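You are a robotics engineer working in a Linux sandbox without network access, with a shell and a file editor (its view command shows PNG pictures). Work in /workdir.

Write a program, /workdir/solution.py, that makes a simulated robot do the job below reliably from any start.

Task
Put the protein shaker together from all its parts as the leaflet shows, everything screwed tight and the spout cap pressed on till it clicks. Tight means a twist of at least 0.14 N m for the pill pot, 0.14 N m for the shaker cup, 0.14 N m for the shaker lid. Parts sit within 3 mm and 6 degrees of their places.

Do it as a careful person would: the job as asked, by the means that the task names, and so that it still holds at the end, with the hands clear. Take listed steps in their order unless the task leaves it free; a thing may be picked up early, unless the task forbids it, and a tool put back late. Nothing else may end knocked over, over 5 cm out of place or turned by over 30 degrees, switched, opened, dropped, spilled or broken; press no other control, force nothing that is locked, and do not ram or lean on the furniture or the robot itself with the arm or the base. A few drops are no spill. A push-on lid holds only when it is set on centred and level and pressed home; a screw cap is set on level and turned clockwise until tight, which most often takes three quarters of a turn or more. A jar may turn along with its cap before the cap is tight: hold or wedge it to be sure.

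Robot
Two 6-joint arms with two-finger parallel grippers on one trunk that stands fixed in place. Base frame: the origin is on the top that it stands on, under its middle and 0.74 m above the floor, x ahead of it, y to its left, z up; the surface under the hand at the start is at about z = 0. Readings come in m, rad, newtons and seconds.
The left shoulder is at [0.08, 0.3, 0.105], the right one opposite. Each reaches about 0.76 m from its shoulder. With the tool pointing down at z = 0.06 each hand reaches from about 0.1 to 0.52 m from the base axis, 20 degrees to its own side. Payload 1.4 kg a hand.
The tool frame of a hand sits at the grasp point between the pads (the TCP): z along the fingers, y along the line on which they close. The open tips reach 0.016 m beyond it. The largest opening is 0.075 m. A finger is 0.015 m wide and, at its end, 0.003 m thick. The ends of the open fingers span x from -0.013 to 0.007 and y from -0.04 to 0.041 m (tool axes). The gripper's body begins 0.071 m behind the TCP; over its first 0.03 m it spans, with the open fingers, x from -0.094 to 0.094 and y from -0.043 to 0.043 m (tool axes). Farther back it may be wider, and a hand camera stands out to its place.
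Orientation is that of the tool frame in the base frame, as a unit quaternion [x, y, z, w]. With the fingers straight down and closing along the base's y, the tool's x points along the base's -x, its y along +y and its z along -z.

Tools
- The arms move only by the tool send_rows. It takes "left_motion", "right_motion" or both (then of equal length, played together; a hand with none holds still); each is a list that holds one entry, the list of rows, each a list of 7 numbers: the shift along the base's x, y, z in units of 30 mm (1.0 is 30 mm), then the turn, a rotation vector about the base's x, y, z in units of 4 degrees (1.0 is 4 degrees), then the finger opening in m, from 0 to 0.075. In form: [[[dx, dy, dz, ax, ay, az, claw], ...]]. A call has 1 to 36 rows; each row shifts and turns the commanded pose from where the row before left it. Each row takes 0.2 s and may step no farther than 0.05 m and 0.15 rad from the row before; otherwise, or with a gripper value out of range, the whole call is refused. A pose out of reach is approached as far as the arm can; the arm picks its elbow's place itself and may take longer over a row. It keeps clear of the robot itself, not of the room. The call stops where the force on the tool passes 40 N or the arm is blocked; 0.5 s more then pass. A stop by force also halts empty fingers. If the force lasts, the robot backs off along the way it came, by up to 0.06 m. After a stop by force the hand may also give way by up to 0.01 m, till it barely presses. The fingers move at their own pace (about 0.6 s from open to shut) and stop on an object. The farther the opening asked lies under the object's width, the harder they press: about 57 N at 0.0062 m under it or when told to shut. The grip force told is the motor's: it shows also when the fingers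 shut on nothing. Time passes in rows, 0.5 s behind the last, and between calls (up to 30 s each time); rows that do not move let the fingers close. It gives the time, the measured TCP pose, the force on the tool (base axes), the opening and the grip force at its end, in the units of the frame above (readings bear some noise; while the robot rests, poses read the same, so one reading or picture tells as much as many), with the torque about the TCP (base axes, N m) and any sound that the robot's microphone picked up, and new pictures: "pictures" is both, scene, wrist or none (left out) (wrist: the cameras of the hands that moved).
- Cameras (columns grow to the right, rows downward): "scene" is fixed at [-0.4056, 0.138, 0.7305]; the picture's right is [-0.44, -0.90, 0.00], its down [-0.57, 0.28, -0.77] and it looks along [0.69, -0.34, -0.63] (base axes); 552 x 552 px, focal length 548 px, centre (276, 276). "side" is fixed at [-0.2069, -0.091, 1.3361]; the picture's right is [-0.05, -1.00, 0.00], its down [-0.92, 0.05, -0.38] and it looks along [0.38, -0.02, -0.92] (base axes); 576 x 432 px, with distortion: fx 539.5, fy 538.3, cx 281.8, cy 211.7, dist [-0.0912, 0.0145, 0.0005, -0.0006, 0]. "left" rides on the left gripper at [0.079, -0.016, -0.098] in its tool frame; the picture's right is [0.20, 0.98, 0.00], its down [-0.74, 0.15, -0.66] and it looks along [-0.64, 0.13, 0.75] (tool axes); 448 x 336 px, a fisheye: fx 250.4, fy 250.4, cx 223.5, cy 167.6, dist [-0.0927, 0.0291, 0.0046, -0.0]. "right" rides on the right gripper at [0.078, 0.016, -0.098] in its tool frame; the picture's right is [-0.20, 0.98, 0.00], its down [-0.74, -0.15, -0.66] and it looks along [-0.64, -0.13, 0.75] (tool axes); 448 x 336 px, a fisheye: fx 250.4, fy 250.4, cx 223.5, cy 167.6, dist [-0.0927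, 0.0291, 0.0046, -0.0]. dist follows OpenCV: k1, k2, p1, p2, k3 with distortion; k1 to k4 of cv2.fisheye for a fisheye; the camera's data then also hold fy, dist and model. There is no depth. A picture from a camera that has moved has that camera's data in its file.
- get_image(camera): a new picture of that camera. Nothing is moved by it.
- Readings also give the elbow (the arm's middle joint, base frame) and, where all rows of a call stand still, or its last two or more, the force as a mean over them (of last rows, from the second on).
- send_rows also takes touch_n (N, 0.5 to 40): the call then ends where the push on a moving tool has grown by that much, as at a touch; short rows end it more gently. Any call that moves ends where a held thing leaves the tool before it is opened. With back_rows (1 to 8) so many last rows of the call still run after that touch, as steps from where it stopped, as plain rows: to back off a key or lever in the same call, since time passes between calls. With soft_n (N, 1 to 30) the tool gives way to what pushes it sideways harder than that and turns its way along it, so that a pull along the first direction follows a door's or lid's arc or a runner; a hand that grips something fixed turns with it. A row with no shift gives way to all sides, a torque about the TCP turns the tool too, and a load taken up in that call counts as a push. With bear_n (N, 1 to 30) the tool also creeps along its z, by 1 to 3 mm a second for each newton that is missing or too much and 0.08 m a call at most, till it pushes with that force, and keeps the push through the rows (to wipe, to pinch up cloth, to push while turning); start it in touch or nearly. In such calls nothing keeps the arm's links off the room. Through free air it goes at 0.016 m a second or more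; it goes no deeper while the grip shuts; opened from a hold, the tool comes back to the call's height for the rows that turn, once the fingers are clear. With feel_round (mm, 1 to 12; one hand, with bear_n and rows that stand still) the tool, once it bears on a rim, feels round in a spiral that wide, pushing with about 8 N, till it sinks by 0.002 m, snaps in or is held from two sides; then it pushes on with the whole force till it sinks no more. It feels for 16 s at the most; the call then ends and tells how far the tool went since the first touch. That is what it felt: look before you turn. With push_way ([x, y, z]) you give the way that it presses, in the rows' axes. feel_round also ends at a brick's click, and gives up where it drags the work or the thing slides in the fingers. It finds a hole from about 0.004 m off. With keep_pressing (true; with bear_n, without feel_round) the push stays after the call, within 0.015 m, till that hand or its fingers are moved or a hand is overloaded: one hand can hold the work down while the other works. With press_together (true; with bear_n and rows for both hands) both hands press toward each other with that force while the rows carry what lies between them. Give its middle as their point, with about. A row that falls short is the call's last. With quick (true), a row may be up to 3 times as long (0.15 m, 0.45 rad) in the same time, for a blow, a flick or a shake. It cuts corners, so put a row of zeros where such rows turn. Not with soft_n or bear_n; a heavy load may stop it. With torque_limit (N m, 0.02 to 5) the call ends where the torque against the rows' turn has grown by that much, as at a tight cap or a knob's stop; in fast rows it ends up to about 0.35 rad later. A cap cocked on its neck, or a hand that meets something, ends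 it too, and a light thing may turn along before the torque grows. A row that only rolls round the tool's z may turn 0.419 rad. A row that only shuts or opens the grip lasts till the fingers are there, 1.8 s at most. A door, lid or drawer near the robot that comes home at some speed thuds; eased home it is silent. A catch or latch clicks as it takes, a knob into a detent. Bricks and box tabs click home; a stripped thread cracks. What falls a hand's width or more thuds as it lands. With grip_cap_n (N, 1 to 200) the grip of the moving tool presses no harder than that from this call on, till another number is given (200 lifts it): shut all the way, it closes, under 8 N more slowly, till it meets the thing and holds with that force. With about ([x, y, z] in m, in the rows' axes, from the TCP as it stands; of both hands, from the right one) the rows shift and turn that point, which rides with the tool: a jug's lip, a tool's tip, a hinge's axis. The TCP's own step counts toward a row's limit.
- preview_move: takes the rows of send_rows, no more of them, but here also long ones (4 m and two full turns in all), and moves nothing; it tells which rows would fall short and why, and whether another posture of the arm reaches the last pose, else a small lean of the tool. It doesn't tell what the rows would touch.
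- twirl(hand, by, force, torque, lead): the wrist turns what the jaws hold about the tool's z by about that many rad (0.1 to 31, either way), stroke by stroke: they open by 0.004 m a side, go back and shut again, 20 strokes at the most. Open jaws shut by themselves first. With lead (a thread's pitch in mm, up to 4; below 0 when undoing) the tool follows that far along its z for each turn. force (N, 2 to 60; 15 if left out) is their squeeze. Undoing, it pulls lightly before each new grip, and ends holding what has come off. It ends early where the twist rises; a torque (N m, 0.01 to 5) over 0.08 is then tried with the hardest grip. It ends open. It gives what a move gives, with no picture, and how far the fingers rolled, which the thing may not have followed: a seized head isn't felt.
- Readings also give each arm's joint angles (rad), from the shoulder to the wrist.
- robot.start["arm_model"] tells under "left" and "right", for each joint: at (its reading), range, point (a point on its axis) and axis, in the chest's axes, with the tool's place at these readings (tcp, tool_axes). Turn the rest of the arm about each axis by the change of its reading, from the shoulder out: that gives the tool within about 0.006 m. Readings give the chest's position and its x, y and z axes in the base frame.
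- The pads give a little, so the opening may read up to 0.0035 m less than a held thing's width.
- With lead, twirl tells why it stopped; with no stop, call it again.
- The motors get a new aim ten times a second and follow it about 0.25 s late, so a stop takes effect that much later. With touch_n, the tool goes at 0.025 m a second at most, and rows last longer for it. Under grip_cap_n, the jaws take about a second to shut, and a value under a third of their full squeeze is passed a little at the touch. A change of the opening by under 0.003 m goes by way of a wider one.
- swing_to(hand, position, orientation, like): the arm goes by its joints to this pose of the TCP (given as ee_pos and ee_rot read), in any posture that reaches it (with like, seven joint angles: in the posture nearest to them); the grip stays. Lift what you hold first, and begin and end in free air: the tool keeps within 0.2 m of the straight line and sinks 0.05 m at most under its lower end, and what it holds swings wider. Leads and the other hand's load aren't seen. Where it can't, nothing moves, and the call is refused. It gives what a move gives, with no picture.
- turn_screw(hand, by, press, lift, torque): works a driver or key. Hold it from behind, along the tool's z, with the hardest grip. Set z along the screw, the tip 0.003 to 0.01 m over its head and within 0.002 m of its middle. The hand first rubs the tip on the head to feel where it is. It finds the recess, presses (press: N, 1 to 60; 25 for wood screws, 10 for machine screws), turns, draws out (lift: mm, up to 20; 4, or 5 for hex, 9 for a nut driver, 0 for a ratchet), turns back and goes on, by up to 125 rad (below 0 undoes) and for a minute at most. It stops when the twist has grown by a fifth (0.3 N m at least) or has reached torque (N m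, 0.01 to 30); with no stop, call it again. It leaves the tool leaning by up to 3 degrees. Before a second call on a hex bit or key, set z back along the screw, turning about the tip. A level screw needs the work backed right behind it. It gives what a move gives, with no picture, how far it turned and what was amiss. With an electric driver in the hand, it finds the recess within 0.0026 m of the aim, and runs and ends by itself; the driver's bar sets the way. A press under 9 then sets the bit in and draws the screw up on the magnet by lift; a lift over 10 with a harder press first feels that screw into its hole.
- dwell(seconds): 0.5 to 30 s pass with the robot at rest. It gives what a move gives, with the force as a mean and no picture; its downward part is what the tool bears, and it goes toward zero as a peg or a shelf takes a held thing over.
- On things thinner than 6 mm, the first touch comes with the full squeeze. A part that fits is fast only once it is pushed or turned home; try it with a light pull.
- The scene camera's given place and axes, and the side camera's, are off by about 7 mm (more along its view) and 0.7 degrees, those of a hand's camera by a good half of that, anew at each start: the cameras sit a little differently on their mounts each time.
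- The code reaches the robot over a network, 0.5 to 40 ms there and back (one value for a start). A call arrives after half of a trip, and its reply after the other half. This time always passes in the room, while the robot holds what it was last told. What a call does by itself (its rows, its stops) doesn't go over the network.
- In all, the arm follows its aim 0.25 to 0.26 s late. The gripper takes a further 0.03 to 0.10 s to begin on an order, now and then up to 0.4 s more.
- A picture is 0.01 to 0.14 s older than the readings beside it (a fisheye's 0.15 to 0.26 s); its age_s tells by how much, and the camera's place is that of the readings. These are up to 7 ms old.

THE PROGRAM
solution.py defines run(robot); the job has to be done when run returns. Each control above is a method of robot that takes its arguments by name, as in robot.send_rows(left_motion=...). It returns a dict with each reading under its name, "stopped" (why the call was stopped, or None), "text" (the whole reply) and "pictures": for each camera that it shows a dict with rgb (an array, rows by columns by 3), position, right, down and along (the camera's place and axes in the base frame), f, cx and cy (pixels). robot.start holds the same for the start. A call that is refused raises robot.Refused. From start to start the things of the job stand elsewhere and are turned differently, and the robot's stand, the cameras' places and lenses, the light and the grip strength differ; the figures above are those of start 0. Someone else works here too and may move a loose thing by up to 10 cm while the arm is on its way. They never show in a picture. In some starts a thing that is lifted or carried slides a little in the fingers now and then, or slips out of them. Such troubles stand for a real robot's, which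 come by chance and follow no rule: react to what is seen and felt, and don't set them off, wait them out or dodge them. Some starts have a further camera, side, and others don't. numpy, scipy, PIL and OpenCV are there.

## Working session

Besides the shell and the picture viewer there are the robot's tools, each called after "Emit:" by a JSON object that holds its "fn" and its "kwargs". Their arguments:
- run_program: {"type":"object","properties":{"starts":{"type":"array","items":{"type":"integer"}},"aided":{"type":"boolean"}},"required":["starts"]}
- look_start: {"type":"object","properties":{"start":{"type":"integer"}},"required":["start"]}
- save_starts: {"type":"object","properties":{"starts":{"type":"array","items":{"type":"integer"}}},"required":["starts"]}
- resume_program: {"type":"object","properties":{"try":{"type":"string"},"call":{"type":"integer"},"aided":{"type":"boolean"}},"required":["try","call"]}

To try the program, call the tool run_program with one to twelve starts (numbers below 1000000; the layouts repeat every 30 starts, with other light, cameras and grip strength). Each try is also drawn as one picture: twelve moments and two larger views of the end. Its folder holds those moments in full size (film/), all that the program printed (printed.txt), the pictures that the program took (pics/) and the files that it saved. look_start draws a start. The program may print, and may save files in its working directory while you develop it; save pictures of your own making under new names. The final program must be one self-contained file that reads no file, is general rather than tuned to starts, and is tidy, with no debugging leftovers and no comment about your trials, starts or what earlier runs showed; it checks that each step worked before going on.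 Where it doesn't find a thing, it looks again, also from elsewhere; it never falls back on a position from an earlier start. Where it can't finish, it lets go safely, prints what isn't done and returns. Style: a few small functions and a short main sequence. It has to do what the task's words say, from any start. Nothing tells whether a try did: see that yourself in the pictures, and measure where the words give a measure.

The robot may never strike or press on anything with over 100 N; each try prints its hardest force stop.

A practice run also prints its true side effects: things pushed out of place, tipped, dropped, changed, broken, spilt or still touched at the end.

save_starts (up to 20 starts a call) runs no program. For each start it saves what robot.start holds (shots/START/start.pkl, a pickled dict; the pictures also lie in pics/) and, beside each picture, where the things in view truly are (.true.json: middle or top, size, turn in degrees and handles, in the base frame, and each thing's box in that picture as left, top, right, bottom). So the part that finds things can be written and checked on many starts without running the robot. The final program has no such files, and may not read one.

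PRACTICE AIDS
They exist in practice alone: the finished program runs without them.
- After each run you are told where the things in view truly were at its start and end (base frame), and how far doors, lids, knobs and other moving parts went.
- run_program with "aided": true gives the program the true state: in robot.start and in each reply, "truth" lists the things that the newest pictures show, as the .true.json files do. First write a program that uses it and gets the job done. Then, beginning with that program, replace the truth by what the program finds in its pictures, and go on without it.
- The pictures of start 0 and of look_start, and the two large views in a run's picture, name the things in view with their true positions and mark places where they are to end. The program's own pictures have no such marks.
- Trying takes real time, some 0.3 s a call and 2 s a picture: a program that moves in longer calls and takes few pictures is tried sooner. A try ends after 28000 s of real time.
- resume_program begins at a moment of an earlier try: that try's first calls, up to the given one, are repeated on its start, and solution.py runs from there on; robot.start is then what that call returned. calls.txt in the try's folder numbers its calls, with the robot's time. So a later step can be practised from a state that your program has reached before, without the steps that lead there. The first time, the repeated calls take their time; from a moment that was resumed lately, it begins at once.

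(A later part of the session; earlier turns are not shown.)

```bash
cd /workdir && cat src/7_task.py
```

```text
# ---------------------------------------------------------------- choosing how to do a step

Pick = namedtuple('Pick', 'room arm grip tilt side')
Twist = namedtuple('Twist', 'room holder hold tilt stroke')
SQUEEZE, ENOUGH, AMPLE = -0.008, 0.003, 0.02
HOVER = 0.02

# For each screwed part: where one hand may hold the shaker (height in mm, tilt), the other's grip on the part, and its tilts.
HOLDS = {PILL_POT: ([(22, -40)], Grip(37.5, 49), (62, 70, -45, -55)),
         CUP: ([(54, -57)], Grip(132, 58), (30, 45, 60)),
         LID: ([(95, 75), (112, 85), (100, -65)], LID.grip, (35, 47, 60))}


def rise(part):
    """How far above its grip the open hand is clear of a part."""
    return max(part.height - part.grip.z + 0.025, 0.045)


def bearing_of(arm, pose):
    return np.arctan2(*(pose - arm.base)[[Y, X], 3])


def wrapped(angle):
    return np.angle(np.exp(1j * angle))


def roomiest(arm, poses, rooms):
    """Which of some poses of the hand has room and points the most nearly away from the shoulder."""
    return np.argmax(np.minimum(rooms, AMPLE) - 0.003 * np.abs(wrapped(heading(poses) - bearing_of(arm, poses[0]))))


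def room_from_above(bench, arm, poses, grip, skip, height):
    """The room that the hand has at poses of a grip, and on its way down to them."""
    q = arm.solve(np.stack([poses, shift(z=height) @ poses]))
    return bench.room(arm, q, grip.gape, skip, other=bench.other(arm).rest).min(0)


def best_pick(bench, arm, part, grip, tilt):
    poses = bench.pose(part) @ grip.poses(tilt)
    rooms = room_from_above(bench, arm, poses, grip, [part] + [bench.shaker] * bench.perched(part), rise(part))
    k = roomiest(arm, poses, np.where(np.abs(poses[:, Z, Y]) < 0.1, rooms, -1))
    return Pick(rooms[k], arm, grip, tilt, grip.sides[k])


def seat_of(bench, part):
    return bench.pose(bench.shaker)[:3, 3] + [0, 0, part.seat]


def clearance(bench, part):
    """How far over its seat a part is carried."""
    return bench.shaker.height + HOVER - part.seat


def seat_rooms(bench, arm, part, hand):
    """Poses of a hand, given in a part's frame, as it holds the part on the shaker, and the room at each."""
    poses = shift(*seat_of(bench, part)) @ turn(Z, ROUND) @ hand
    return poses, room_from_above(bench, arm, poses, part.grip, [part, bench.shaker], clearance(bench, part))


def drawn_back(pose):
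    return pose @ shift(z=-0.06)


def best_twist(bench, part):
    """How one hand had best hold the shaker while the other screws a part on: the longer the stroke the better."""
    def rooms_at(arm, poses, gape, other):
        return bench.room(arm, arm.solve(np.stack([poses, drawn_back(poses)])), gape, [part, bench.shaker], other=other).min(0)

    (ways, grip, tilts), foot = HOLDS[part], shift(*seat_of(bench, POWDER_POT))
    holds = np.concatenate([Grip(z, 58).poses(tilt * DEG) @ shift(z=-0.004) for z, tilt in ways])
    options = [(-1, Twist(-1, None, None, 0, None))]
    for holder, turner in (bench.arms, bench.arms[::-1]):
        holding = rooms_at(holder, foot @ holds, OPEN, turner.rest)
        for k in np.flatnonzero(holding > min(holding.max(), ENOUGH) - 0.001) if holding.max() > -1 else ():
            sides = heading(holds[k]) + np.arange(0, 360, 10) * DEG
            grips = shift(*seat_of(bench, part)) @ np.stack([grip.poses(tilt * DEG, sides) for tilt in tilts])
            rooms = np.minimum(rooms_at(turner, grips, grip.width + 0.012, holder.solve(foot @ holds[k])), holding[k])
            for steps in range(1, 12):
                rooms = np.minimum(rooms, np.roll(rooms, 1, 1))
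                i, j = np.unravel_index(rooms.argmax(), rooms.shape)
                twist = Twist(rooms[i, j], holder, holds[k], tilts[i] * DEG, sides[j] - np.array([0, steps * 10 * DEG]))
                options += [(min(twist.room, 0.012) + 0.003 * np.log(steps), twist)] * (steps > 3)
    return max(options, key=lambda option: option[0])[1]


def plan(bench, part):
    """The pick that leaves the most room for bringing a part to the shaker, and the room there is at the shaker."""
    picks, at_shaker = [Pick(-1, None, None, 0, 0)], -1
    twisting = best_twist(bench, part).room if part in HOLDS else 1
    for arm in bench.arms:
        for tilt in part.tilts:
            seating = seat_rooms(bench, arm, part, part.grip.poses(tilt, 0))[1].max()
            if seating > -1:
                pick = best_pick(bench, arm, part, part.grip, tilt)
                picks.append(pick._replace(room=min(seating, pick.room, AMPLE) - 0.004 * abs(tilt - part.tilts[0])))
                at_shaker = max(at_shaker, seating)
    best = max(picks, key=lambda pick: pick.room)
    return best._replace(room=min(best.room, twisting)), min(at_shaker, twisting)


@contextmanager
def supposing(bench):
    """Whatever is noted in this block is forgotten at its end."""
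    kept = bench.shaker, bench.done, bench.standing, bench.state.copy(), bench.doubt.copy()
    bench.standing = dict(bench.standing)
    try:
        yield
    finally:
        bench.shaker, bench.done, bench.standing, bench.state[:], bench.doubt = kept


def site_worth(bench):
    """How well the steps that are left could be done with the shaker where it is."""
    worth = 0.0
    with supposing(bench):
        for part in PARTS[bench.done:]:
            best, at_shaker = plan(bench, part)
            if at_shaker < -0.03:
                return -1
            worth += 3 * min(at_shaker, 0.012) + 0.5 * max(best.room, -0.01) - 0.02 * (best.room < ENOUGH)
            bench.build(bench.done + 1)
    return worth


def free_spots(bench, part, rest):
    """Places on the bare table with room for a part and the fingers round it."""
    spots = grid(np.arange(0.12, 0.5, 0.035), np.arange(-0.42, 0.43, 0.035), [0.0])
    posts = np.vstack([bench.posts(other) for other in bench.standing if other is not part] + [[0, 0, 0.05, 0]])
    clear = np.minimum(bench.surroundings.distance(spots + [0, 0, 0.02]), (cdist(spots[:, :2], posts[:, :2]) - posts[:, 2]).min(1))
    return spots[clear > norm(apply(rest, part.corners)[:, :2], axis=1).max() + 0.025]


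def best_spot(bench, arm, part, hand, worth, lean=0.0):
    """The worth of the best place for a part that an arm holds, its hand given in the part's frame, and the part's pose there.

    A lean is about the line on which the fingers close, and such that they point down more."""
    rest = part.resting(min(turn(Y, np.array([-lean, lean])) @ turn(Z, -heading(hand)), key=lambda T: (T @ hand)[Z, Z]))
    places = shift(*free_spots(bench, part, rest).T)[:, None] @ turn(Z, ROUND) @ rest
    options, turns = [(-1, None)], np.array([0] if part.round and lean < 90 * DEG else [0, -6, 6, 12])
    for poses, rooms in zip(places, room_from_above(bench, arm, places @ hand, part.waist, [part], rise(part))):
        for k in (roomiest(arm, poses @ hand, rooms) + turns) % len(ROUND):
            if rooms[k] > ENOUGH:
                with supposing(bench):
                    bench.note(part, poses[k], 0.01)
                    options.append((worth(bench) + 0.1 * min(rooms[k] - AMPLE, 0), poses[k]))
    return max(options, key=lambda option: option[0])


def landing(bench, arm, part, hand, lean):
    """Where to set a part down with a lean: handy to the shaker, or if it is laid down, to be gripped from its top."""
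    def worth(b):
        if lean < 90 * DEG:
            return -0.02 * abs(norm((b.pose(part) - b.pose(b.shaker))[:2, 3]) - 0.16)
        return min(max(best_pick(b, arm, part, part.waist, tilt * DEG).room for tilt in (-55, 48)), AMPLE)

    return best_spot(bench, arm, part, hand, worth, lean)[1]


# ---------------------------------------------------------------- looking closely

def sight_load(bench, arm, trust=0.0):
    """Measures how the load sits in the hand, and gives the picture. Its distance counts in full only if it has slid."""
    view = arm.view()
    pose = arm.pose @ arm.held
    seen = fit(view, arm.load.shape, pose, 0.006, bench.hiding([]), lean=0.03)
    if seen.score < 0.25:
        note_load(arm, seen, None, None, None, None)
        return view
    point, change = np.array([0, 0, seen.height]), inv(pose) @ seen.pose
    moved = apply(seen.pose, point) - apply(pose, point)
    along = seen.ray * (moved @ seen.ray) / (seen.ray @ seen.ray)
    slid = norm(moved - along) > 0.0025 or change[Z, Z] < np.cos(4 * DEG)
    pose = seen.pose if slid else shift(*(moved - (1 - trust) * along)) @ pose @ turn(Z, heading(change))
    note_load(arm, seen, moved - along, along, change, slid)
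    arm.held = inv(arm.pose) @ pose
    return view


def look_at(bench, arm, part):
    """The pose of a part as an arm has to aim at it, by a close look. If it is not seen there, it counts as lost."""
    bench.doubt[bench.slot(part), bench.slot(part)] += 0.002**2
    left = bench.measure(arm.view(), near=0.25).get(part)
    note('look', arm.name, part.name, None if left is None else left * 1e3)
    if left is None:
        del bench.standing[part]
        raise Trouble(f'the {part.name} is not where it was')
    return shift(*left) @ bench.pose(part)


def point_seen(seen, height):
    """A point on the axis of a thing that was seen, and how unsure it is."""
    lever = height - seen.height
    J = np.c_[np.eye(3), [0, -lever, 0], [lever, 0, 0]]
    doubt = J @ seen.doubt @ J.T + np.outer(seen.ray, seen.ray) * 0.015**2 + np.eye(3) * (0.001 * norm(seen.ray))**2
    return apply(seen.pose, np.array([0, 0, height])), doubt


def off_seat(bench, part, pose, seat, views):
    """How far a part is off its seat, and how unsure that is, from the pictures that show it and the shaker.

    The pose and the seat are first guesses."""
    guess, others, below = pose[:3, 3] - seat, bench.hiding([bench.shaker, part]), bench.shaker.shape
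    level, weight, total = part.seat + guess[Z], np.eye(3) / 0.03**2, np.zeros(3)
    both = Shape(np.vstack([below.tubes, part.shape.tubes[part.shape.tubes[:, 4] == 0] + [0, 0, level, level, 0]]))
    for view in views:
        where = fit(view, both, bench.pose(bench.shaker), 0.01, others, lean=0.02).pose
        there = frame(apply(where, np.array([0, 0, level])), pose[:3, :3])
        shaker = fit(view, below, where, 0.004, others + [(part.shape, there)], lean=0.015)
        seen = fit(view, part.shape, there, 0.005, others + [(below, shaker.pose)], lean=0.02)
        if min(shaker.score, seen.score) > 0.2:
            (axis, doubt), (foot, more) = point_seen(shaker, level), point_seen(seen, 0)
            weight, total = weight + inv(doubt + more), total + inv(doubt + more) @ (foot - axis - guess * [1, 1, 0])
            note_eye(view, shaker, seen, foot - axis + [0, 0, guess[Z]])
    if not total.any():
        raise Trouble(f'the {part.name} is not seen at the shaker')
    return guess + inv(weight) @ total, inv(weight)


def watch(bench, eye, part, point, unsure, tilts=(15, 30, 42, 55)):
    """Puts a hand where its camera sees a point of a part across a direction, and tells whether it could.

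    It keeps clear of the other hand, also of where that will be when it has lowered its load."""
    arm = bench.other(eye)
    side, tilt, far = grid(ROUND, np.array(tilts) * DEG, [0.19, 0.23, 0.28, 0.35, 0.45]).T
    cameras = turn(Z, side) @ turn(Y, np.pi - tilt) @ frame(np.zeros(3), eye.mount[:3, :3]) @ shift(z=-far)
    q, rays = eye.solve(shift(*point) @ cameras @ inv(eye.mount)), cameras[:, :3, Z]
    lowest = arm.solve(shift(z=-clearance(bench, arm.load or bench.shaker) * bool(arm.load)) @ arm.pose)
    room = np.min([bench.room(eye, q, other=other) for other in (arm.q, np.where(np.isnan(lowest), arm.q, lowest))], 0)
    centres, radii = arm.balls(arm.q, arm.read('width'), [arm.load])
    centres = centres - point - [0, 0, HOVER - 0.003]
    along = np.clip(rays @ centres.T, -far[:, None], 0)
    clear = (norm(centres - along[..., None] * rays[:, None], axis=-1) - radii).min(1)
    for shape, pose in bench.hiding([part]):
        clear[shape.hides(apply(inv(pose), point - far[:, None] * rays), apply(inv(pose), point), -0.015)] = -1
    worth = norm(np.cross(rays, unsure / norm(unsure)), axis=1) / far * ramp(clear, -0.015, 0.015) + 0.1
    worth *= ramp(room, 0.008, 0.025) * np.exp(-0.2 * norm(np.nan_to_num(q - eye.q) * LEVERS, axis=1))
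    eye.opening = OPEN
    for k in np.argsort(-worth)[:np.count_nonzero(worth)][:12:4]:
        note('watch', np.degrees([side[k], tilt[k]]), far[k], 'worth %.1f room %.3f clear %.3f' % (worth[k], room[k], clear[k]))
        with suppress(NoWay):
            travel(bench, eye, chain(q[k], eye.base)[-1])
            return True
    return False


def inspect(bench, part, point):
    """Pictures of a point of a part from close by and from three sides."""
    views = []
    for eye in sorted(bench.arms, key=lambda arm: norm(point - arm.base[:3, 3])):
        rays = [point - eye.base[:3, 3]]
        while len(views) < 3 and watch(bench, eye, part, point, np.sum(rays, 0), (-25, -10, 5, 20)):
            views.append(eye.view())
            rays = [point - view.eye for view in views]
        park(bench, eye)
    if not views:
        raise Trouble(f'the {part.name} cannot be looked at closely')
    return views


def recognise(bench, part):
    """Looks closely at a part that may have fallen, and notes it as resting in the way that explains the pictures best."""
    def evidence(pose):
        return sum(max(explained(view, part.shape, fit(view, part.shape, pose, 0.008, others, 0.03).pose, others), 0)
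                   for view in views)

    middle, others = apply(bench.pose(part), part.middle), bench.hiding([part])
    views = inspect(bench, part, middle)
    poses = [likeness(view, part, shift(*middle[:2]) @ rest, 0.025, others)[1] for view in views for rest in part.rests]
    note_rests(part, poses, evidence)
    bench.note(part, max(poses, key=evidence), 0.01)
    if not any([part in bench.measure(view) for view in views]):
        del bench.standing[part]
        raise Trouble(f'the {part.name} is not where it seemed to be')


def sits_right(bench, part, pose, views):
    """Whether pictures show a part, which is at about a pose, level and in line on its seat or thread; and its pose."""
    seat = seat_of(bench, part)
    off, doubt = off_seat(bench, part, pose, seat, views)
    trace(f'seated sd {np.sqrt(np.diag(doubt)) * 1e3}', bench.arms[0], part, off)
    miss = np.r_[off[:2], max(off[Z] - THREAD * (part in HOLDS), 0)]
    right = miss @ inv(9 * doubt + np.diag([0.003, 0.003, 0.004])**2) @ miss < 1.5 and pose[Z, Z] > np.cos(10 * DEG)
    return right, frame(seat + off, pose[:3, :3])


def look_on_shaker(bench, part):
    """Tells whether a lost part is on the shaker. Unless it is home there, it is noted so as to be picked up again."""
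    rim = bench.shaker.height - part.seat
    views = inspect(bench, bench.shaker, seat_of(bench, part) + [0, 0, rim])
    for view in views:
        bench.measure(view)
    found, others = [], bench.hiding([])
    for view in views:
        for z in (0, rim):
< truncated lines 296-347 >
...=rise(part)) @ place @ inv(arm.held))
    sight_load(bench, arm)
    arm.glide(shift(z=0.007) @ place @ inv(arm.held), pace=0.4, rest=0)
    arm.glide(shift(z=-0.001) @ place @ inv(arm.held), pace=0.1)
    pose = arm.pose @ arm.held
    bench.note(part, shift(*pose[:2, 3]) @ turn(Z, heading(pose)) if pose[Z, Z] > 0.5 else place, 0.003)
    let_go(arm, rise(part))


def relocate(bench, part, worth, gain, least_room=0.0):
    """Moves a part, with whichever arm can, to the spot that is worth the most. Tells whether there is a better one."""
    least = worth(bench) + gain
    choices = [max((best_pick(bench, arm, part, grip, tilt * DEG) for grip in (part.grip, part.waist) for tilt in (0, 15, 30, 45, 55, 75)),
                   key=lambda c: min(c.room, 0.012) - 0.005 * c.tilt) for arm in bench.arms]
    for choice in sorted(choices, key=lambda c: (-min(c.room, ENOUGH), norm((bench.pose(part) - c.arm.base)[:2, 3]))):
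        if choice.room > least_room:
            value, place = best_spot(bench, choice.arm, part, choice.grip.poses(choice.tilt, choice.side), worth)
            note('relocate', part.name, choice.arm.name, least, value)
            if value > least:
                if pick(bench, part, choice):
                    set_down(bench, choice.arm, place)
                    bench.measure(choice.arm.view(), near=0.25)
                return True
    return False


def make_room(bench, part, room):
    """Moves what leaves more room for a part's step: a thing in the way, else the part, else the shaker. Tells if it could."""
    def room_without(other):
        with supposing(bench):
            del bench.standing[other]
            return room(bench)

    def away(other):
        return lambda b: min(room(b), 0.012) + 0.02 * min(norm((b.pose(other) - b.pose(b.shaker))[:2, 3]), 0.25)

    now, loose = room(bench), part in bench.standing
    rooms = {other: room_without(other) for other in bench.standing if other not in (part, bench.shaker)}
    in_way = [other for other in sorted(rooms, key=rooms.get, reverse=True) if rooms[other] > now]
    clearing = [other for other in in_way if rooms[other] > ENOUGH]
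    for other in clearing + [part] * loose + in_way[len(clearing):]:
        if relocate(bench, other, away(other), 0.006 if other is part else 0.002, np.clip(now + 0.002, SQUEEZE, 0)):
            return True
    return (loose and now < -ENOUGH and not bench.perched(part)
            and relocate(bench, bench.shaker, lambda b: site_worth(b) if room(b) > 0 else -1, 0.002))


def with_room(bench, part, planner, enough):
    """A planner's choice for a part's step, after things have been moved if it has not enough room."""
    for _ in range(5):
        choice = planner(bench)
        if choice.room >= enough or not make_room(bench, part, lambda b: planner(b).room):
            break
    if choice.room < SQUEEZE:
        bench.standing.pop(part, None)
        raise Trouble(f'there is no room to work on the {part.name}')
    return choice


def fetch(bench, part):
    """Picks a part up with an arm that can bring it to the shaker, and gives the arm."""
    for _ in range(4):
        choice = with_room(bench, part, lambda b: plan(b, part)[0], ENOUGH)
        if pick(bench, part, choice):
            return choice.arm
    raise Trouble(f'the {part.name} cannot be fetched')


def turn_up(bench, part):
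    """Grips a fallen part from as near its top as can be, and sets it down as upright as can be."""
    tilts = np.arange(30, 181, 6)[:, None] * [DEG, -DEG]
    choices = [best_pick(bench, arm, part, part.waist, tilt) for tilt in tilts.ravel() for arm in bench.arms]
    least = min(max(choice.room for choice in choices), 2 * ENOUGH) - 1e-6
    choices = [choice for choice in choices if choice.room > max(least, SQUEEZE)][:5]
    for lean in (*part.leans, 90 * DEG):
        for choice in choices:
            place = landing(bench, choice.arm, part, part.waist.poses(choice.tilt, choice.side), lean)
            if place is not None:
                note('turn up', part.name, choice.arm.name, 'tilt %.0f lean %.0f room %.0f' % (choice.tilt / DEG, lean / DEG, choice.room * 1e3))
                if pick(bench, part, choice):
                    set_down(bench, choice.arm, place)
                return
    raise Trouble(f'the fallen {part.name} cannot be gripped')


def find_again(bench, parts):
    """Finds parts on the table, and stands those up that have fallen over."""
    search(bench, parts, 2, fallen=True)
    for part in parts:
        for _ in range(6):
            recognise(bench, part)
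            if bench.pose(part)[Z, Z] > 0.9:
                break
            turn_up(bench, part)
        else:
            del bench.standing[part]
            raise Trouble(f'the {part.name} cannot be stood up')


def take_hold(bench, arm, hand, grip, force):
    """Grips the shaker from the side, going by a close look at it. The hand is given against the shaker's foot."""
    arm.opening = grip.gape
    travel(bench, arm, drawn_back(shift(*seat_of(bench, POWDER_POT)) @ hand))
    pose = shift(*look_at(bench, arm, bench.shaker)[:3, 3]) @ hand
    arm.glide(drawn_back(pose), rest=0)
    arm.home_in(pose)
    arm.grip(0, 6)
    close_on(arm, bench.shaker, grip, force)
    trace('hold', arm, POWDER_POT, np.zeros(3))


def back_off(arm):
    arm.grip(arm.read('width') + 0.018)
    arm.glide(drawn_back(arm.target), pace=0.4)


# ---------------------------------------------------------------- the steps

PITCH, THREAD = 0.003, 0.0045
HOLDING, TIGHT = 25, 0.3

# How far over its seat the lowering of a part ends: on its thread, on the spout, or just short of the floor.
SET_AT = {SCOOP: 0.001, PILL_POT: THREAD, CUP: THREAD, LID: THREAD, CAP: 0.002}


def measure_seat(bench, arm, seat):
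    """How far the load is off its seat, and how unsure that is, by the cameras of both hands."""
    views = sight_load(bench, arm), bench.other(arm).view()
    arm.blot(views[1])
    off, doubt = off_seat(bench, arm.load, arm.pose @ arm.held, seat, views)
    trace(f'sd {np.sqrt(np.diag(doubt)) * 1e3}', arm, arm.load, off)
    return off, doubt


def line_up(bench, arm, side, rim):
    """Brings the load in line with the shaker and just over its rim. Gives the seat as that arm has to aim at it."""
    seat, doubt = seat_of(bench, arm.load), np.eye(3) * 0.003**2
    for height in (0.016, 0.008, 0.003, 0.003, 0.003, 0.003):
        arm.home_in(carry(arm, seat + [0, 0, rim + height], side))
        off, noise = measure_seat(bench, arm, seat)
        gain = doubt @ inv(doubt + noise)
        step = gain @ ((arm.pose @ arm.held)[:3, 3] - off - seat)
        seat, doubt = seat + step, doubt - gain @ doubt + np.eye(3) * 0.0004**2
        sizes, ways = np.linalg.eigh(doubt[:2, :2])
        if sizes[1] > 0.0012**2 and height > 0.005:
            watch(bench, bench.other(arm), bench.shaker, seat + [0, 0, rim], np.r_[ways[:, 1], 0])
        elif height < 0.005 and norm(step[:2]) < 0.0005:
            break
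    return seat


def lower(bench, arm, side, height):
    """Lines the load up and lowers it to a height over its seat; again if it is seen to catch on the rim."""
    rim = bench.shaker.height - arm.load.seat
    mouth = seat_of(bench, arm.load) + [0, 0, rim]
    watch(bench, bench.other(arm), bench.shaker, mouth, mouth - (arm.pose @ arm.mount)[:3, 3])
    for _ in range(3):
        seat, past = line_up(bench, arm, side, rim), max(rim - 0.005, height)
        for level in (rim + 0.001, past):
            arm.home_in(carry(arm, seat + [0, 0, level], side), (1, 1, 0), pace=0.1)
        off, _ = measure_seat(bench, arm, seat)
        if off[Z] < past + 0.0025 and (arm.pose @ arm.held)[Z, Z] > np.cos(4 * DEG):
            arm.home_in(carry(arm, seat + [0, 0, height], side), (1, 1, 0), pace=0.1)
            trace('lowered', arm, arm.load, np.array([0, 0, height]))
            return seat
        arm.glide(shift(z=HOVER) @ arm.target, pace=0.3)
    raise Trouble(f'the {arm.load.name} does not go on')


def press_home(arm, pose):
    """Bears down harder and harder till the load is heard to snap on."""
    for push in (6, 11, 16, 21, 27, 34):
        arm.glide(pose, pace=0.15, push=push)
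        trace(f'push {push}', arm, arm.load, np.zeros(3))
        if arm.snapped:
            break
    arm.glide(pose, pace=0.15)


def bring(bench, part):
    """Fetches a part and lays it in or on the shaker; presses it home if it is the cap. Makes sure that it sits right."""
    arm = fetch(bench, part)
    poses, rooms = seat_rooms(bench, arm, part, inv(arm.held))
    side = heading(poses[roomiest(arm, poses, rooms)])
    travel(bench, arm, carry(arm, seat_of(bench, part) + [0, 0, clearance(bench, part)], side))
    arm.snapped = False
    seat = lower(bench, arm, side, SET_AT.get(part, 0))
    if part is CAP:
        press_home(arm, carry(arm, seat, side))
    pose = shift(*seat_of(bench, part) + [0, 0, THREAD * (part in HOLDS)]) @ turn(Z, heading(arm.pose @ arm.held))
    let_go(arm, clearance(bench, part), {SCOOP: 0.005, DIVIDER: 0.008, GRID: 0.008}.get(part, 0.014))
    if part is CAP and not arm.snapped:
        raise Trouble('the cap does not click')
    if not sits_right(bench, part, pose, [eye.view() for eye in bench.arms])[0]:
        raise Trouble(f'the {part.name} does not seem to sit right')


def put_on(bench, part):
    """Adds a part to the shaker. One that is not noted as standing anywhere has been found on its seat already."""
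    if part in bench.standing:
        bring(bench, part)
    bench.build(bench.done + 1, THREAD * (part in HOLDS))
    bench.turned = 0.0


def stroke(arm, grip, seat, twist, turned):
    """Turns the load of a hand clockwise and down its thread till the twist rises, and tells how far it went."""
    first, last = twist.stroke
    sides = np.linspace(first, last, 30)
    path = shift(z=on_thread(turned + first - sides)) @ seat @ grip.poses(twist.tilt, sides)
    arm.glide(path[0], push=3, rest=0)
    try:
        arm.follow(angles(path, arm.base), push=3, pace=0.5, torque_limit=TIGHT)
    except Trouble as stop:
        if 'torque' not in str(stop):
            raise
    arm.glide(arm.target, rest=0)
    return wrapped(first - heading(arm.pose))


def on_thread(turned):
    """How far over its seat a screwed part is after so much turning."""
    return np.maximum(THREAD - PITCH * turned / (2 * np.pi), 0)


def wind(bench, arm, part, twist):
    """Turns a part stroke by stroke till, twice running, the twist rises as soon as a stroke begins."""
    grip, first, stalls = HOLDS[part][1], twist.stroke[0], 0
    seat = shift(*(arm.target @ inv(grip.poses(twist.tilt, first)))[:3, 3] - [0, 0, on_thread(bench.turned)])
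    while bench.turned < 1000 * DEG:
        gone = stroke(arm, grip, seat, twist, bench.turned)
        trace(f'stroke {np.degrees(gone):.0f} of {np.degrees(bench.turned):.0f}', arm, part, np.zeros(3))
        bench.turned, stalls = bench.turned + gone, (stalls + 1) * (gone < 20 * DEG)
        if stalls == (2 if bench.turned > 400 * DEG else 4):
            return
        arm.grip(grip.width + 0.012)
        back = shift(z=on_thread(bench.turned)) @ seat @ grip.poses(twist.tilt, np.linspace(first - gone, first, 30))
        arm.follow(angles(back, arm.base))
        close_on(arm, part, grip)
    raise Trouble(f'the {part.name} does not get tight')


def tighten(bench, part):
    """Screws a part that is set on its thread tight, while the other hand holds the shaker."""
    twist, grip = with_room(bench, part, lambda b: best_twist(b, part), 0), HOLDS[part][1]
    holder, turner = twist.holder, bench.other(twist.holder)
    note('twist', holder.name, twist.room * 1e3, np.degrees([heading(twist.hold), twist.tilt, *twist.stroke]))
    park(bench, turner)
    take_hold(bench, holder, twist.hold, POWDER_POT.grip, HOLDING)
    take_hold(bench, turner, shift(z=part.seat + on_thread(bench.turned)) @ grip.poses(twist.tilt, twist.stroke[0]), grip, 200)
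    wind(bench, turner, part, twist)
    for arm in (turner, holder):
        back_off(arm)
    if bench.turned < 400 * DEG:
        with supposing(bench):
            bench.build(bench.done - 1)
            right, pose = sits_right(bench, part, shift(*seat_of(bench, part)), [eye.view() for eye in bench.arms])
        if not right or pose[Z, 3] > part.seat + 0.003:
            raise Trouble(f'the {part.name} jams before it is down')
    bench.build(bench.done)


def choose_site(bench, _):
    """Moves the powder pot, while it is empty, if there is a much better place for putting the shaker together."""
    for _ in range(3):
        if not relocate(bench, bench.shaker, site_worth, 0.015):
            return


STEPS = [(survey, None), (choose_site, None), (put_on, SCOOP), (put_on, PILL_POT), (tighten, PILL_POT), (put_on, DIVIDER),
         (put_on, CUP), (tighten, CUP), (put_on, LOOP), (put_on, GRID), (put_on, LID), (tighten, LID), (put_on, CAP)]


def free_hand(bench, arm):
    """Puts down what a hand still carries, or draws it back from what it is at."""
    if arm.load:
        try:
            arm.grip(0)
        except Trouble:
            arm.load = None
    if arm.load:
        with suppress(Trouble):
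            arm.glide(shift(z=HOVER) @ arm.pose, pace=0.3)
        for lean in (*arm.load.leans, 90 * DEG):
            place = landing(bench, arm, arm.load, inv(arm.held), lean)
            if place is not None:
                return set_down(bench, arm, place)
        raise Trouble(f'there is no place to put the {arm.load.name} down')
    if arm.opening == 0 or bench.room(arm, arm.q[None], arm.read('width'))[0] < 0.005:
        with suppress(Trouble):
            back_off(arm)


def recover(bench):
    """Frees the hands, and finds the shaker again and whatever is lost or has fallen over."""
    for arm in sorted(bench.arms, key=lambda arm: -arm.pose[Z, 3]):
        free_hand(bench, arm)
    find_again(bench, [bench.shaker])
    lost = bench.lost + [part for part in bench.standing if bench.pose(part)[Z, Z] < 0.9 and not bench.perched(part)]
    if lost and lost[0] is PARTS[bench.done] and look_on_shaker(bench, lost[0]):
        del lost[0]
    if lost:
        find_again(bench, lost)


def carry_out(bench, step, part):
    """Does a step, with some fresh attempts if it goes wrong. Tells whether it is done."""
    for attempt in range(6):
        try:
            if attempt:
                recover(bench)
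            step(bench, part)
            return True
        except Trouble as trouble:
            print(f'Trouble: {trouble}.')
    return False


def run(robot):
    bench, steps = Bench(robot), list(STEPS)
    while steps and carry_out(bench, *steps[0]):
        del steps[0]
    for arm in bench.arms:
        with suppress(Trouble):
            free_hand(bench, arm)
            park(bench, arm)
    left = [f"{step.__name__.replace('_', ' ')} the {part.name}" for step, part in steps if part]
    print('Not done: ' + ', '.join(left) + '.' if left else 'The shaker is put together.')
```

```bash
cd /workdir && sed -n 286,352p src/7_task.py
```

```text
def look_on_shaker(bench, part):
    """Tells whether a lost part is on the shaker. Unless it is home there, it is noted so as to be picked up again."""
    rim = bench.shaker.height - part.seat
    views = inspect(bench, bench.shaker, seat_of(bench, part) + [0, 0, rim])
    for view in views:
        bench.measure(view)
    found, others = [], bench.hiding([])
    for view in views:
        for z in (0, rim):
            seen = fit_part(view, part, shift(*seat_of(bench, part) + [0, 0, z]), 0.012, others, 0.12)
            found.append((seen.score * contrast(view, part, seen.pose, others), seen.pose))
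    like, pose = max(found, key=lambda f: f[0])
    note('on shaker', np.array([100 * f[0] for f in found]), (pose[:3, 3] - seat_of(bench, part)) * 1e3, 'lean %.0f' % np.degrees(np.arccos(min(pose[Z, Z], 1))))
    if like < 0.08:
        return False
    right, pose = sits_right(bench, part, pose, views)
    if not right or part is CAP and not any(arm.snapped for arm in bench.arms):
        bench.note(part, pose, 0.004)
    return True


# ---------------------------------------------------------------- handling

def close_on(arm, part, grip, force=200):
    arm.grip(0, force)
    if not -0.005 < arm.read('width') - grip.width < 0.0025:
        raise Trouble(f'the fingers missed the {part.name}')


def pick(bench, part, choice):
    """Brings the open hand over a part and looks. Lifts the part if it is as it was thought to be, and tells whether."""
    arm, grip, height = choice.arm, choice.grip, rise(part)
    before = bench.pose(part) @ grip.poses(choice.tilt, choice.side)
    park(bench, bench.other(arm))
    arm.opening = grip.gape - 0.011 * (bench.perched(part) and grip.width < 0.02)
    travel(bench, arm, shift(z=height) @ before)
    pose = look_at(bench, arm, part)
    hand = min(pose @ grip.poses(choice.tilt), key=lambda T: norm(difference(before, T)[3:]))
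    if norm(difference(before, hand) / np.repeat([0.012, 10 * DEG], 3), np.inf) > 1:
        note('elsewhere', part.name)
        return False
    arm.glide(shift(z=height - 0.012) @ hand, rest=0)
    arm.glide(hand, pace=0.4)
    del bench.standing[part]
    close_on(arm, part, grip)
    arm.load, arm.held = part, inv(arm.pose) @ pose
    arm.glide(shift(z=height) @ hand, pace=0.4)
    sight_load(bench, arm, trust=0.3)
    return True


def let_go(arm, height, gap=0.014):
    arm.load = None
    arm.grip(arm.read('width') + gap)
    arm.glide(shift(z=height) @ arm.target, pace=0.4)


def set_down(bench, arm, place):
    """Sets the load down in a pose on the table."""
    part = arm.load
    travel(bench, arm, shift(z=rise(part)) @ place @ inv(arm.held))
    sight_load(bench, arm)
    arm.glide(shift(z=0.007) @ place @ inv(arm.held), pace=0.4, rest=0)
    arm.glide(shift(z=-0.001) @ place @ inv(arm.held), pace=0.1)
    pose = arm.pose @ arm.held
    bench.note(part, shift(*pose[:2, 3]) @ turn(Z, heading(pose)) if pose[Z, Z] > 0.5 else place, 0.003)
```

```bash
cd /workdir && cat src/5_arm.py src/2_parts.py src/dev.py
```

```text
# ---------------------------------------------------------------- the arms

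STIFFNESS = np.array([400, 480, 320, 13, 13, 13])

# An arm's errors, as expected and their spread: six joints, the sag of the wrist, the base's place and its lean.
ERRORS = np.r_[np.array([0, 0.5, 0.3, 0, 0, 0, 0.8]) * DEG, 0, 0, 0, 0, -0.9 * DEG]
ERROR_SPREAD = np.r_[np.array([0.5, 0.7, 0.7, 2, 2, 4, 0.3]) * DEG, 0.009, 0.006, 0.003, 0.4 * DEG, 0.4 * DEG]


class Arm:
    """One arm. Its poses are true ones: the errors of its joints' readings, as far as known, are allowed for."""

    def __init__(self, robot, name, errors):
        self.robot, self.name, self.errors, self.side = robot, name, errors, 1 if name == 'left' else -1
        self.plinth, self.reply, self.opening = shift(0.06, 0.3 * self.side, 0.1053), robot.start, OPEN
        self.aim, self.target, self.rest, self.load, self.held = self.reading, self.pose, self.q, None, None
        self.shunned, self.snapped = [], False
        self.mount, _ = find_mount(robot.start['pictures'][name], self.reading, self.read('width'))

    def read(self, what):
        return np.array(self.reply[f'{self.name}_{what}'])

    @property
    def joints(self):
        """The angles as read."""
        a = np.delete(self.read('joint angles'), 2) - [0, 0, 0, 0, np.pi / 2, 0]
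        return a * [-self.side, 1, 1, 1, -self.side, -self.side]

    @property
    def reading(self):
        return chain(self.joints, self.plinth)[-1]

    @property
    def base(self):
        return self.plinth @ nudge(np.r_[self.errors[7:], 0], np.zeros(3))

    @property
    def q(self):
        return self.joints + self.error(self.joints)

    @property
    def pose(self):
        return chain(self.q, self.base)[-1]

    def error(self, q):
        """True less read angles."""
        return self.errors[:6] + self.errors[6] * sag(q)

    def solve(self, poses):
        """The true angles for poses of the tool; NaN where they are out of reach."""
        q = angles(poses, self.base)
        read = q - self.error(q)
        return np.where(np.all((read > LOWEST + 0.04) & (read < HIGHEST - 0.04), -1, keepdims=True), q, np.nan)

    def jacobian(self, q, point):
        """How a point that rides with the tool shifts, and how it turns, with each joint."""
        joints = [(T[:3, axis], T[:3, 3]) for T, axis in zip(chain(q, self.base), AXES)]
        return np.array([np.r_[np.cross(axis, point - origin), axis] for axis, origin in joints]).T

    def balls(self, q, opening, skip=()):
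        """Centres and radii of balls that cover the arm and what it carries."""
        fingers = [(FINGER_BALLS + [0, opening / 2, 0, 0]) * [1, side, 1, 1] for side in (-1, 1)]
        hand = [HAND_BALLS * [1, -self.side, 1, 1]] + fingers
        if self.load and self.load not in skip:
            cover = cover_of(self.load)
            hand.append(np.c_[apply(self.held, cover[:, :3]), cover[:, 3]])
        frames, links = chain(q, self.base), {**LINK_BALLS, 6: np.vstack(hand)}
        return (np.concatenate([apply(frames[k], b[:, :3]) for k, b in links.items()], -2),
                np.concatenate([b[:, 3] for b in links.values()]))

    def send(self, aims, rest=1, **options):
        """Plays read poses as rows, and then rests. Raises Trouble if the arm is stopped or falls short, and shuns that place."""
        steps = [difference(A, B) / ([0.03] * 3 + [4 * DEG] * 3) for A, B in zip([self.aim, *aims], aims)]
        rows = [[*map(float, step), float(self.opening)] for step in steps + [np.zeros(6)] * rest]
        self.aim = aims[-1] if len(aims) else self.aim
        for first in range(0, len(rows), 36):
            try:
                self.reply = self.robot.send_rows(**{f'{self.name}_motion': [rows[first:first + 36]]}, **options)
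            except self.robot.Refused as refusal:
                self.reply = {**self.robot.dwell(seconds=0.5), 'stopped': str(refusal)}
            text, stop = self.reply['text'], self.reply['stopped'] or ''
            self.snapped |= 'snap' in text or 'click' in text
            if stop or 'out of reach' in text:
                self.aim, self.target = self.reading, self.pose
                self.shunned += [self.q] * ('torque' not in stop and 'held thing' not in stop)
                raise Trouble(stop or f'the {self.name} arm cannot reach')
        if self.load and self.read('width') < 0.005:
            raise Trouble(f'the {self.load.name} has slipped out')

    def follow(self, path, pace=1.0, push=0.0, **options):
        """Goes through closely spaced true angles. With push, the tool bears down with that many newtons."""
        if np.isnan(path).any():
            raise Trouble(f'the {self.name} arm cannot reach')
        poses = chain(path, self.base)[-1]
        self.target = poses[-1]
        bearing = np.array([-push * self.jacobian(q, T[:3, 3])[Z] / STIFFNESS for q, T in zip(path, poses)])
        path = np.vstack([angles(self.aim, self.plinth), (path - self.error(path) + bearing)[1:]])
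        poses = chain(path, self.plinth)[-1]
        steps = np.array([difference(A, B) for A, B in zip(poses, poses[1:])])
        effort = np.maximum(norm(steps[:, :3], axis=1) / 0.035, norm(steps[:, 3:], axis=1) / 0.125) / pace
        done = np.r_[0, np.cumsum(effort + 1e-9)]
        marks = np.linspace(0, done[-1], int(done[-1]) + 2)[1:]
        path = np.stack([np.interp(marks, done, joint) for joint in path.T], 1)
        self.send(chain(path, self.plinth)[-1], **options)

    def glide(self, pose, **options):
        """Goes to a pose on a straight line."""
        start = self.target
        twist = difference(start, pose)
        poses = np.array([nudge(s * twist, start[:3, 3]) @ start for s in np.linspace(0, 1, 12)])
        self.follow(angles(poses, self.base), **options)

    def home_in(self, pose, axes=(1, 1, 1), pace=0.3):
        """Glides to a pose, and makes up along some axes for what the readings say the load is still off."""
        self.glide(pose, pace=pace)
        for _ in range(5):
            miss = ((pose - self.pose) @ (np.eye(4) if self.load is None else self.held))[:3, 3] * axes
            if norm(miss * [1, 1, 0.4]) < 0.0004:
                break
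            self.aim = shift(*-0.8 * miss) @ self.aim
            self.glide(pose, rest=0)

    def grip(self, opening, force=200, **options):
        self.opening = min(opening, OPEN)
        self.send([], grip_cap_n=force, **options)

    def view(self, fresh=True):
        """A picture from the hand's camera, with the hand itself masked out."""
        if fresh:
            self.send([], pictures='wrist')
        view = View(self.reply['pictures'][self.name], self.mount)
        view.arm, view.read = self, self.joints
        self.place(view)
        self.blot(view)
        return view

    def blot(self, view):
        """Masks out those parts of the hand that are nearer to a camera than the fingertips are."""
        finger = np.vstack([FINGER, [(0.008, 0.022, -0.07), (-0.045, 0, -0.07)]]) + [0, self.read('width') / 2, 0]
        for body in (finger, finger * [1, -1, 1], grid([-0.09, 0.008], np.linspace(-0.06, 0.06, 5), [-0.068, -0.1])):
            body = apply(self.pose, body)
            if norm(body.mean(0) - view.eye) < norm(self.pose[:3, 3] - view.eye) + 0.01:
                cv2.fillConvexPoly(view.free, cv2.convexHull(np.round(view.project(body)).astype(np.int32)), 0)
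        view.free = cv2.erode(view.free, np.ones((3, 3)))

    def place(self, view):
        """Sets the camera's pose of one of this arm's pictures by what is known now, and gives its true angles."""
        q = view.read + self.error(view.read)
        view.pose = chain(q, self.base)[-1] @ self.mount
        return q


def sag(q):
    """How the joints of the wrist give way to the weight of the hand."""
    pitch, swing, shares = q[..., 1:4].sum(-1), q[..., 4], np.zeros_like(q)
    shares[..., 3], shares[..., 4] = np.sin(pitch) * np.cos(swing), 0.55 * np.cos(pitch) * np.sin(swing)
    return shares


def cover_of(part):
    """Balls (x, y, z, radius) that cover a part."""
    heights = np.linspace(0.01, max(part.height - 0.015, 0.01), int(part.height / 0.025) + 1)
    return np.array([(0, 0, z, part.radius) for z in heights]
                    + [(x, 0, z1 / 2, r1) for _, r1, _, z1, x in part.shape.tubes if x])


# ---------------------------------------------------------------- the parts, in the leaflet's order

ROUND = np.arange(-180, 180, 15) * DEG


class Grip:
    """Where the ends of the pads go on a part: height, width and x in mm, and the headings that the hand may have."""

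    def __init__(self, z, width, x=0, sides=ROUND):
        self.z, self.width, self.x, self.sides = z * MM, width * MM, x * MM, sides
        self.gape = min(self.width + 0.018, OPEN)

    def poses(self, tilt, sides=None):
        """Poses of the tool in the part's frame. The hand's camera is under the fingers if the tilt is above 0."""
        sides = self.sides if sides is None else sides
        return shift(self.x, 0, self.z) @ turn(Z, sides) @ turn(Y, np.pi - tilt) @ shift(-0.002, 0, -0.012)


class Part:
    """A part standing upright. Sizes are given in mm and angles in degrees.

    seat: height of its foot in the finished shaker. grip, tilts: how it is held to be put there.
    waist: another grip, just for moving it. falls: how far it may lie tipped over.
    coloured: the height from which it has its colour. From its leans it falls back on its foot."""

    def __init__(self, name, colour, shape, seat, grip, tilts, waist=None, falls=(), coloured=0):
        self.name, self.colour, self.shape, self.seat, self.coloured = name, colour, shape, seat * MM, coloured * MM
        self.grip, self.tilts, self.waist = grip, np.array(tilts) * DEG, waist or grip
        self.corners, _ = shape.lines(np.array([0, 0, 1.0]), 0.004)
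        self.radius = max([shape.tubes[0, 1]] + [high[X] for _, _, high in shape.boxes])
        self.reach, self.height = norm(self.corners[:, :2], axis=1).max(), self.corners[:, Z].max()
        self.round = not shape.boxes and not shape.tubes[:, 4].any()
        self.middle = np.array([0, 0, (self.coloured + self.height) / 2])
        self.leans = np.array([0, 0.5, 1]) * max(np.arctan2(2 * self.radius, self.height) - 15 * DEG, 0)
        self.rests = [self.resting(turn(Y, angle * DEG)) for angle in (0, *falls)]

    def resting(self, attitude):
        """The pose in which the part touches the table with its middle over the origin."""
        x, y, _ = apply(attitude, self.middle)
        return shift(-x, -y, -apply(attitude, self.corners)[:, Z].min()) @ attitude


POWDER_POT = Part('powder pot', 'black', solid([(23.1, 28.8, 0, 39.6), (23.1, 24.3, 39.6, 49), (0, 23.1, 0, 3.3)]),
                  0, Grip(22, 58), (0, 15, 30), falls=(90, 180))
SCOOP = Part('scoop', 'blue', solid([(15.7, 17.9, 0, 20.5), (0, 15.7, 0, 1.5)], [(0, 15.3, 17.3, 5.9, 20.5, 42.3)]),
             4, Grip(42, 12, 12.5, np.array([np.pi])), (0, -12, 8), Grip(11, 36), (90, -90, -148))
PILL_POT = Part('pill pot', 'orange', solid([(25.2, 29, 0, 9.5), (0, 29, 9.5, 12.3), (22.9, 29, 12.3, 28.1), (22.9, 24.4, 28.1, 37.7)]),
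                40, Grip(18, 58), (0, 15, 30), Grip(14, 58), (90, 180))
DIVIDER = Part('divider', 'white', solid([(0, 6, 0, 24.2)], [(a, 6, 21.8, 1.2, 0, 13.3) for a in (0, 120, 240)]),
               53, Grip(20.5, 12), (0, 15), falls=(-90, -113))
CUP = Part('cup', 'teal', solid([(23.2, 28.8, 0, 144.5), (23.2, 24.6, 144.5, 162.3), (20.3, 23.2, 151, 154.2)]),
           68.5, Grip(117, 58), (20, 30, 40, 50, 63, 76), falls=(90,))
LOOP = Part('carry loop', 'red', solid([(25.8, 29.6, 0, 7.4), (10.6, 14.6, 0, 7.4, 41.4)]),
            213.4, Grip(8.3, 58, sides=ROUND[np.abs(np.sin(ROUND)) < 0.6]), (30, 38, 45), Grip(7, 29, 41.4, ROUND[9:16]))
GRID = Part('mixing grid', 'yellow', solid([(19.1, 22.2, 0, 4.6), (0, 5.7, 0, 19.5)]),
            223.2, Grip(14.3, 11.5), (30, 38, 45), Grip(4, 44), (138, 180))
LID = Part('lid', 'black', solid([(25.2, 28.9, 0, 10), (8.8, 28.9, 10, 14), (8.8, 10.5, 14, 31.8)]),
           222, Grip(24, 22), (34, 40, 47), Grip(8, 58), (90, 136, 180))
CAP = Part('spout cap', 'orange', solid([(11.3, 14.9, 0, 16.5), (0, 14.9, 16.5, 19.5)]), 238.5, Grip(13.3, 30), (34, 40, 47), Grip(10, 30), (90, 180))
PARTS = [POWDER_POT, SCOOP, PILL_POT, DIVIDER, CUP, LOOP, GRID, LID, CAP]


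def stack(parts, gap=0.0):
    """The first parts put together, the last a gap over its seat, as one round part that is held by its top vessel."""
    feet = {part: part.seat + gap * (part is parts[-1]) for part in parts if part is not SCOOP}
    tubes = np.vstack([part.shape.tubes + [0, 0, z, z, 0] for part, z in feet.items()])
    top = [part for part in parts if part in (POWDER_POT, PILL_POT, CUP)][-1]
    return Part('shaker', top.colour, Shape(tubes[tubes[:, 4] == 0]), 0, Grip((top.seat + top.grip.z) / MM, 58),
                top.tilts / DEG, falls=(90, 180), coloured=top.seat / MM)

# ================================================================ practice only
import pickle, time as _time, traceback, builtins
np.set_printoptions(precision=1, suppress=True, linewidth=200)
LOG, LINES, TRUTH, LIMIT = [], [], {}, 2300
TN = {'scoop': 'powder scoop', 'divider': 'pill divider', 'cup': 'shaker cup', 'lid': 'shaker lid', 'shaker': 'powder pot'}
def note(*a):
    LINES.append(f'#{len(LOG)-1} ' + ' '.join(f'{x:.3f}' if isinstance(x, float) else str(x) for x in a))
    if globals().get('REPLAY'): builtins.print(LINES[-1])
def print(*a, **k):
    note('PRINT', *a)
    if not globals().get('REPLAY'): builtins.print(LINES[-1][:170])
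class Spy:
    def __init__(s, robot):
        s.robot, s.start, s.Refused = robot, robot.start, robot.Refused
        s.keep('start', {}, robot.start)
    def keep(s, name, kw, r):
        LOG.append((name, kw, r))
        if r.get('time', 0) > LIMIT: raise RuntimeError('practice time limit')
        for t in r.get('truth') or []: TRUTH[t['name']] = t
        x = [l for l in r['text'].split('\n') if not l.startswith(('left_', 'right_', 'chest', 'time', 'right joints', 'left joints', 'truth', 'taken'))]
        if any(x) and name != 'start': note('TEXT', ' / '.join(x)[:200])
        return r
    def __getattr__(s, name):
        return lambda **kw: s.keep(name, kw, getattr(s.robot, name)(**kw))
def true_pose(part):
    t = TRUTH[TN.get(part.name, part.name)]; yaw = np.radians(t['yaw'] + 90 * (part is DIVIDER))
    return shift(*t['centre'][:2], t['foot_top_z'][0]) @ turn(Z, yaw) @ shift(-{LOOP: 0.013, DIVIDER: 0.005}.get(part, 0))
_run = run
def run(robot):
    t = _time.process_time()
    try: _run(Spy(robot))
    except Exception: note(traceback.format_exc()); builtins.print('#', len(LOG), traceback.format_exc()[-330:])
    builtins.print('calls', len(LOG), 'cpu %.0f' % (_time.process_time() - t))
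    if not globals().get('REPLAY'): pickle.dump(LOG, open('log.pkl', 'wb')); open('trace.txt', 'w').write('\n'.join(LINES) + '\n')
def trace(tag, arm, part, off):
    r = arm.reply; d = difference(arm.aim, arm.reading); s = ''
    if TRUTH and r.get('truth') and TN.get(part.name, part.name) in [t['name'] for t in r['truth']]:
        below = {SCOOP: POWDER_POT, PILL_POT: POWDER_POT, DIVIDER: PILL_POT, CUP: PILL_POT, CAP: LID}.get(part, CUP)
        a, b = (TRUTH[TN.get(p.name, p.name)] for p in (part, below))
        rel = true_pose(part)[:3, 3] if part is POWDER_POT else (true_pose(part) - true_pose(below))[:3, 3] - [0, 0, part.seat - below.seat]
        s = f"true {rel * 1e3} tilt {a['tilt']} {b['tilt']} yaw {a['yaw']} {b['yaw']}"
    note(arm.name[0], tag, off * 1e3, 'lag', d[:3] * 1e3, 'F', arm.read('force'), 'Tz', arm.read('ft_torque')[2], 'w', arm.read('width'), s)
def note_load(arm, seen, across, along, change, slid):
    if slid is None: note('LOAD NOT SEEN', 'score %.2f' % seen.score)
    elif slid: note('SLID', across * 1e3, along * 1e3, 'lean %.1f' % np.degrees(np.arccos(min(change[2, 2], 1))), 'score %.2f' % seen.score)
def note_eye(view, shaker, seen, off):
    note(f'      {view.arm.name[0]} eye s {shaker.score:.2f} {seen.score:.2f}', off * 1e3)
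def note_claim(part, weight, place): pass
_carry_out = carry_out
def carry_out(bench, step, part):
    note('==', step.__name__, part.name if part else '', 't', int(LOG[-1][2].get('time', 0)))
    return _carry_out(bench, step, part)
def note_rests(part, poses, evidence):
    n = len(part.rests); e = np.reshape([evidence(T) for T in poses], (-1, n)); t = TRUTH.get(TN.get(part.name, part.name), {})
    note('rests', part.name, np.degrees(np.arccos(np.clip([T[Z, Z] for T in part.rests], -1, 1))).round(), e.max(0), 'true tilt', t.get('tilt'))
```

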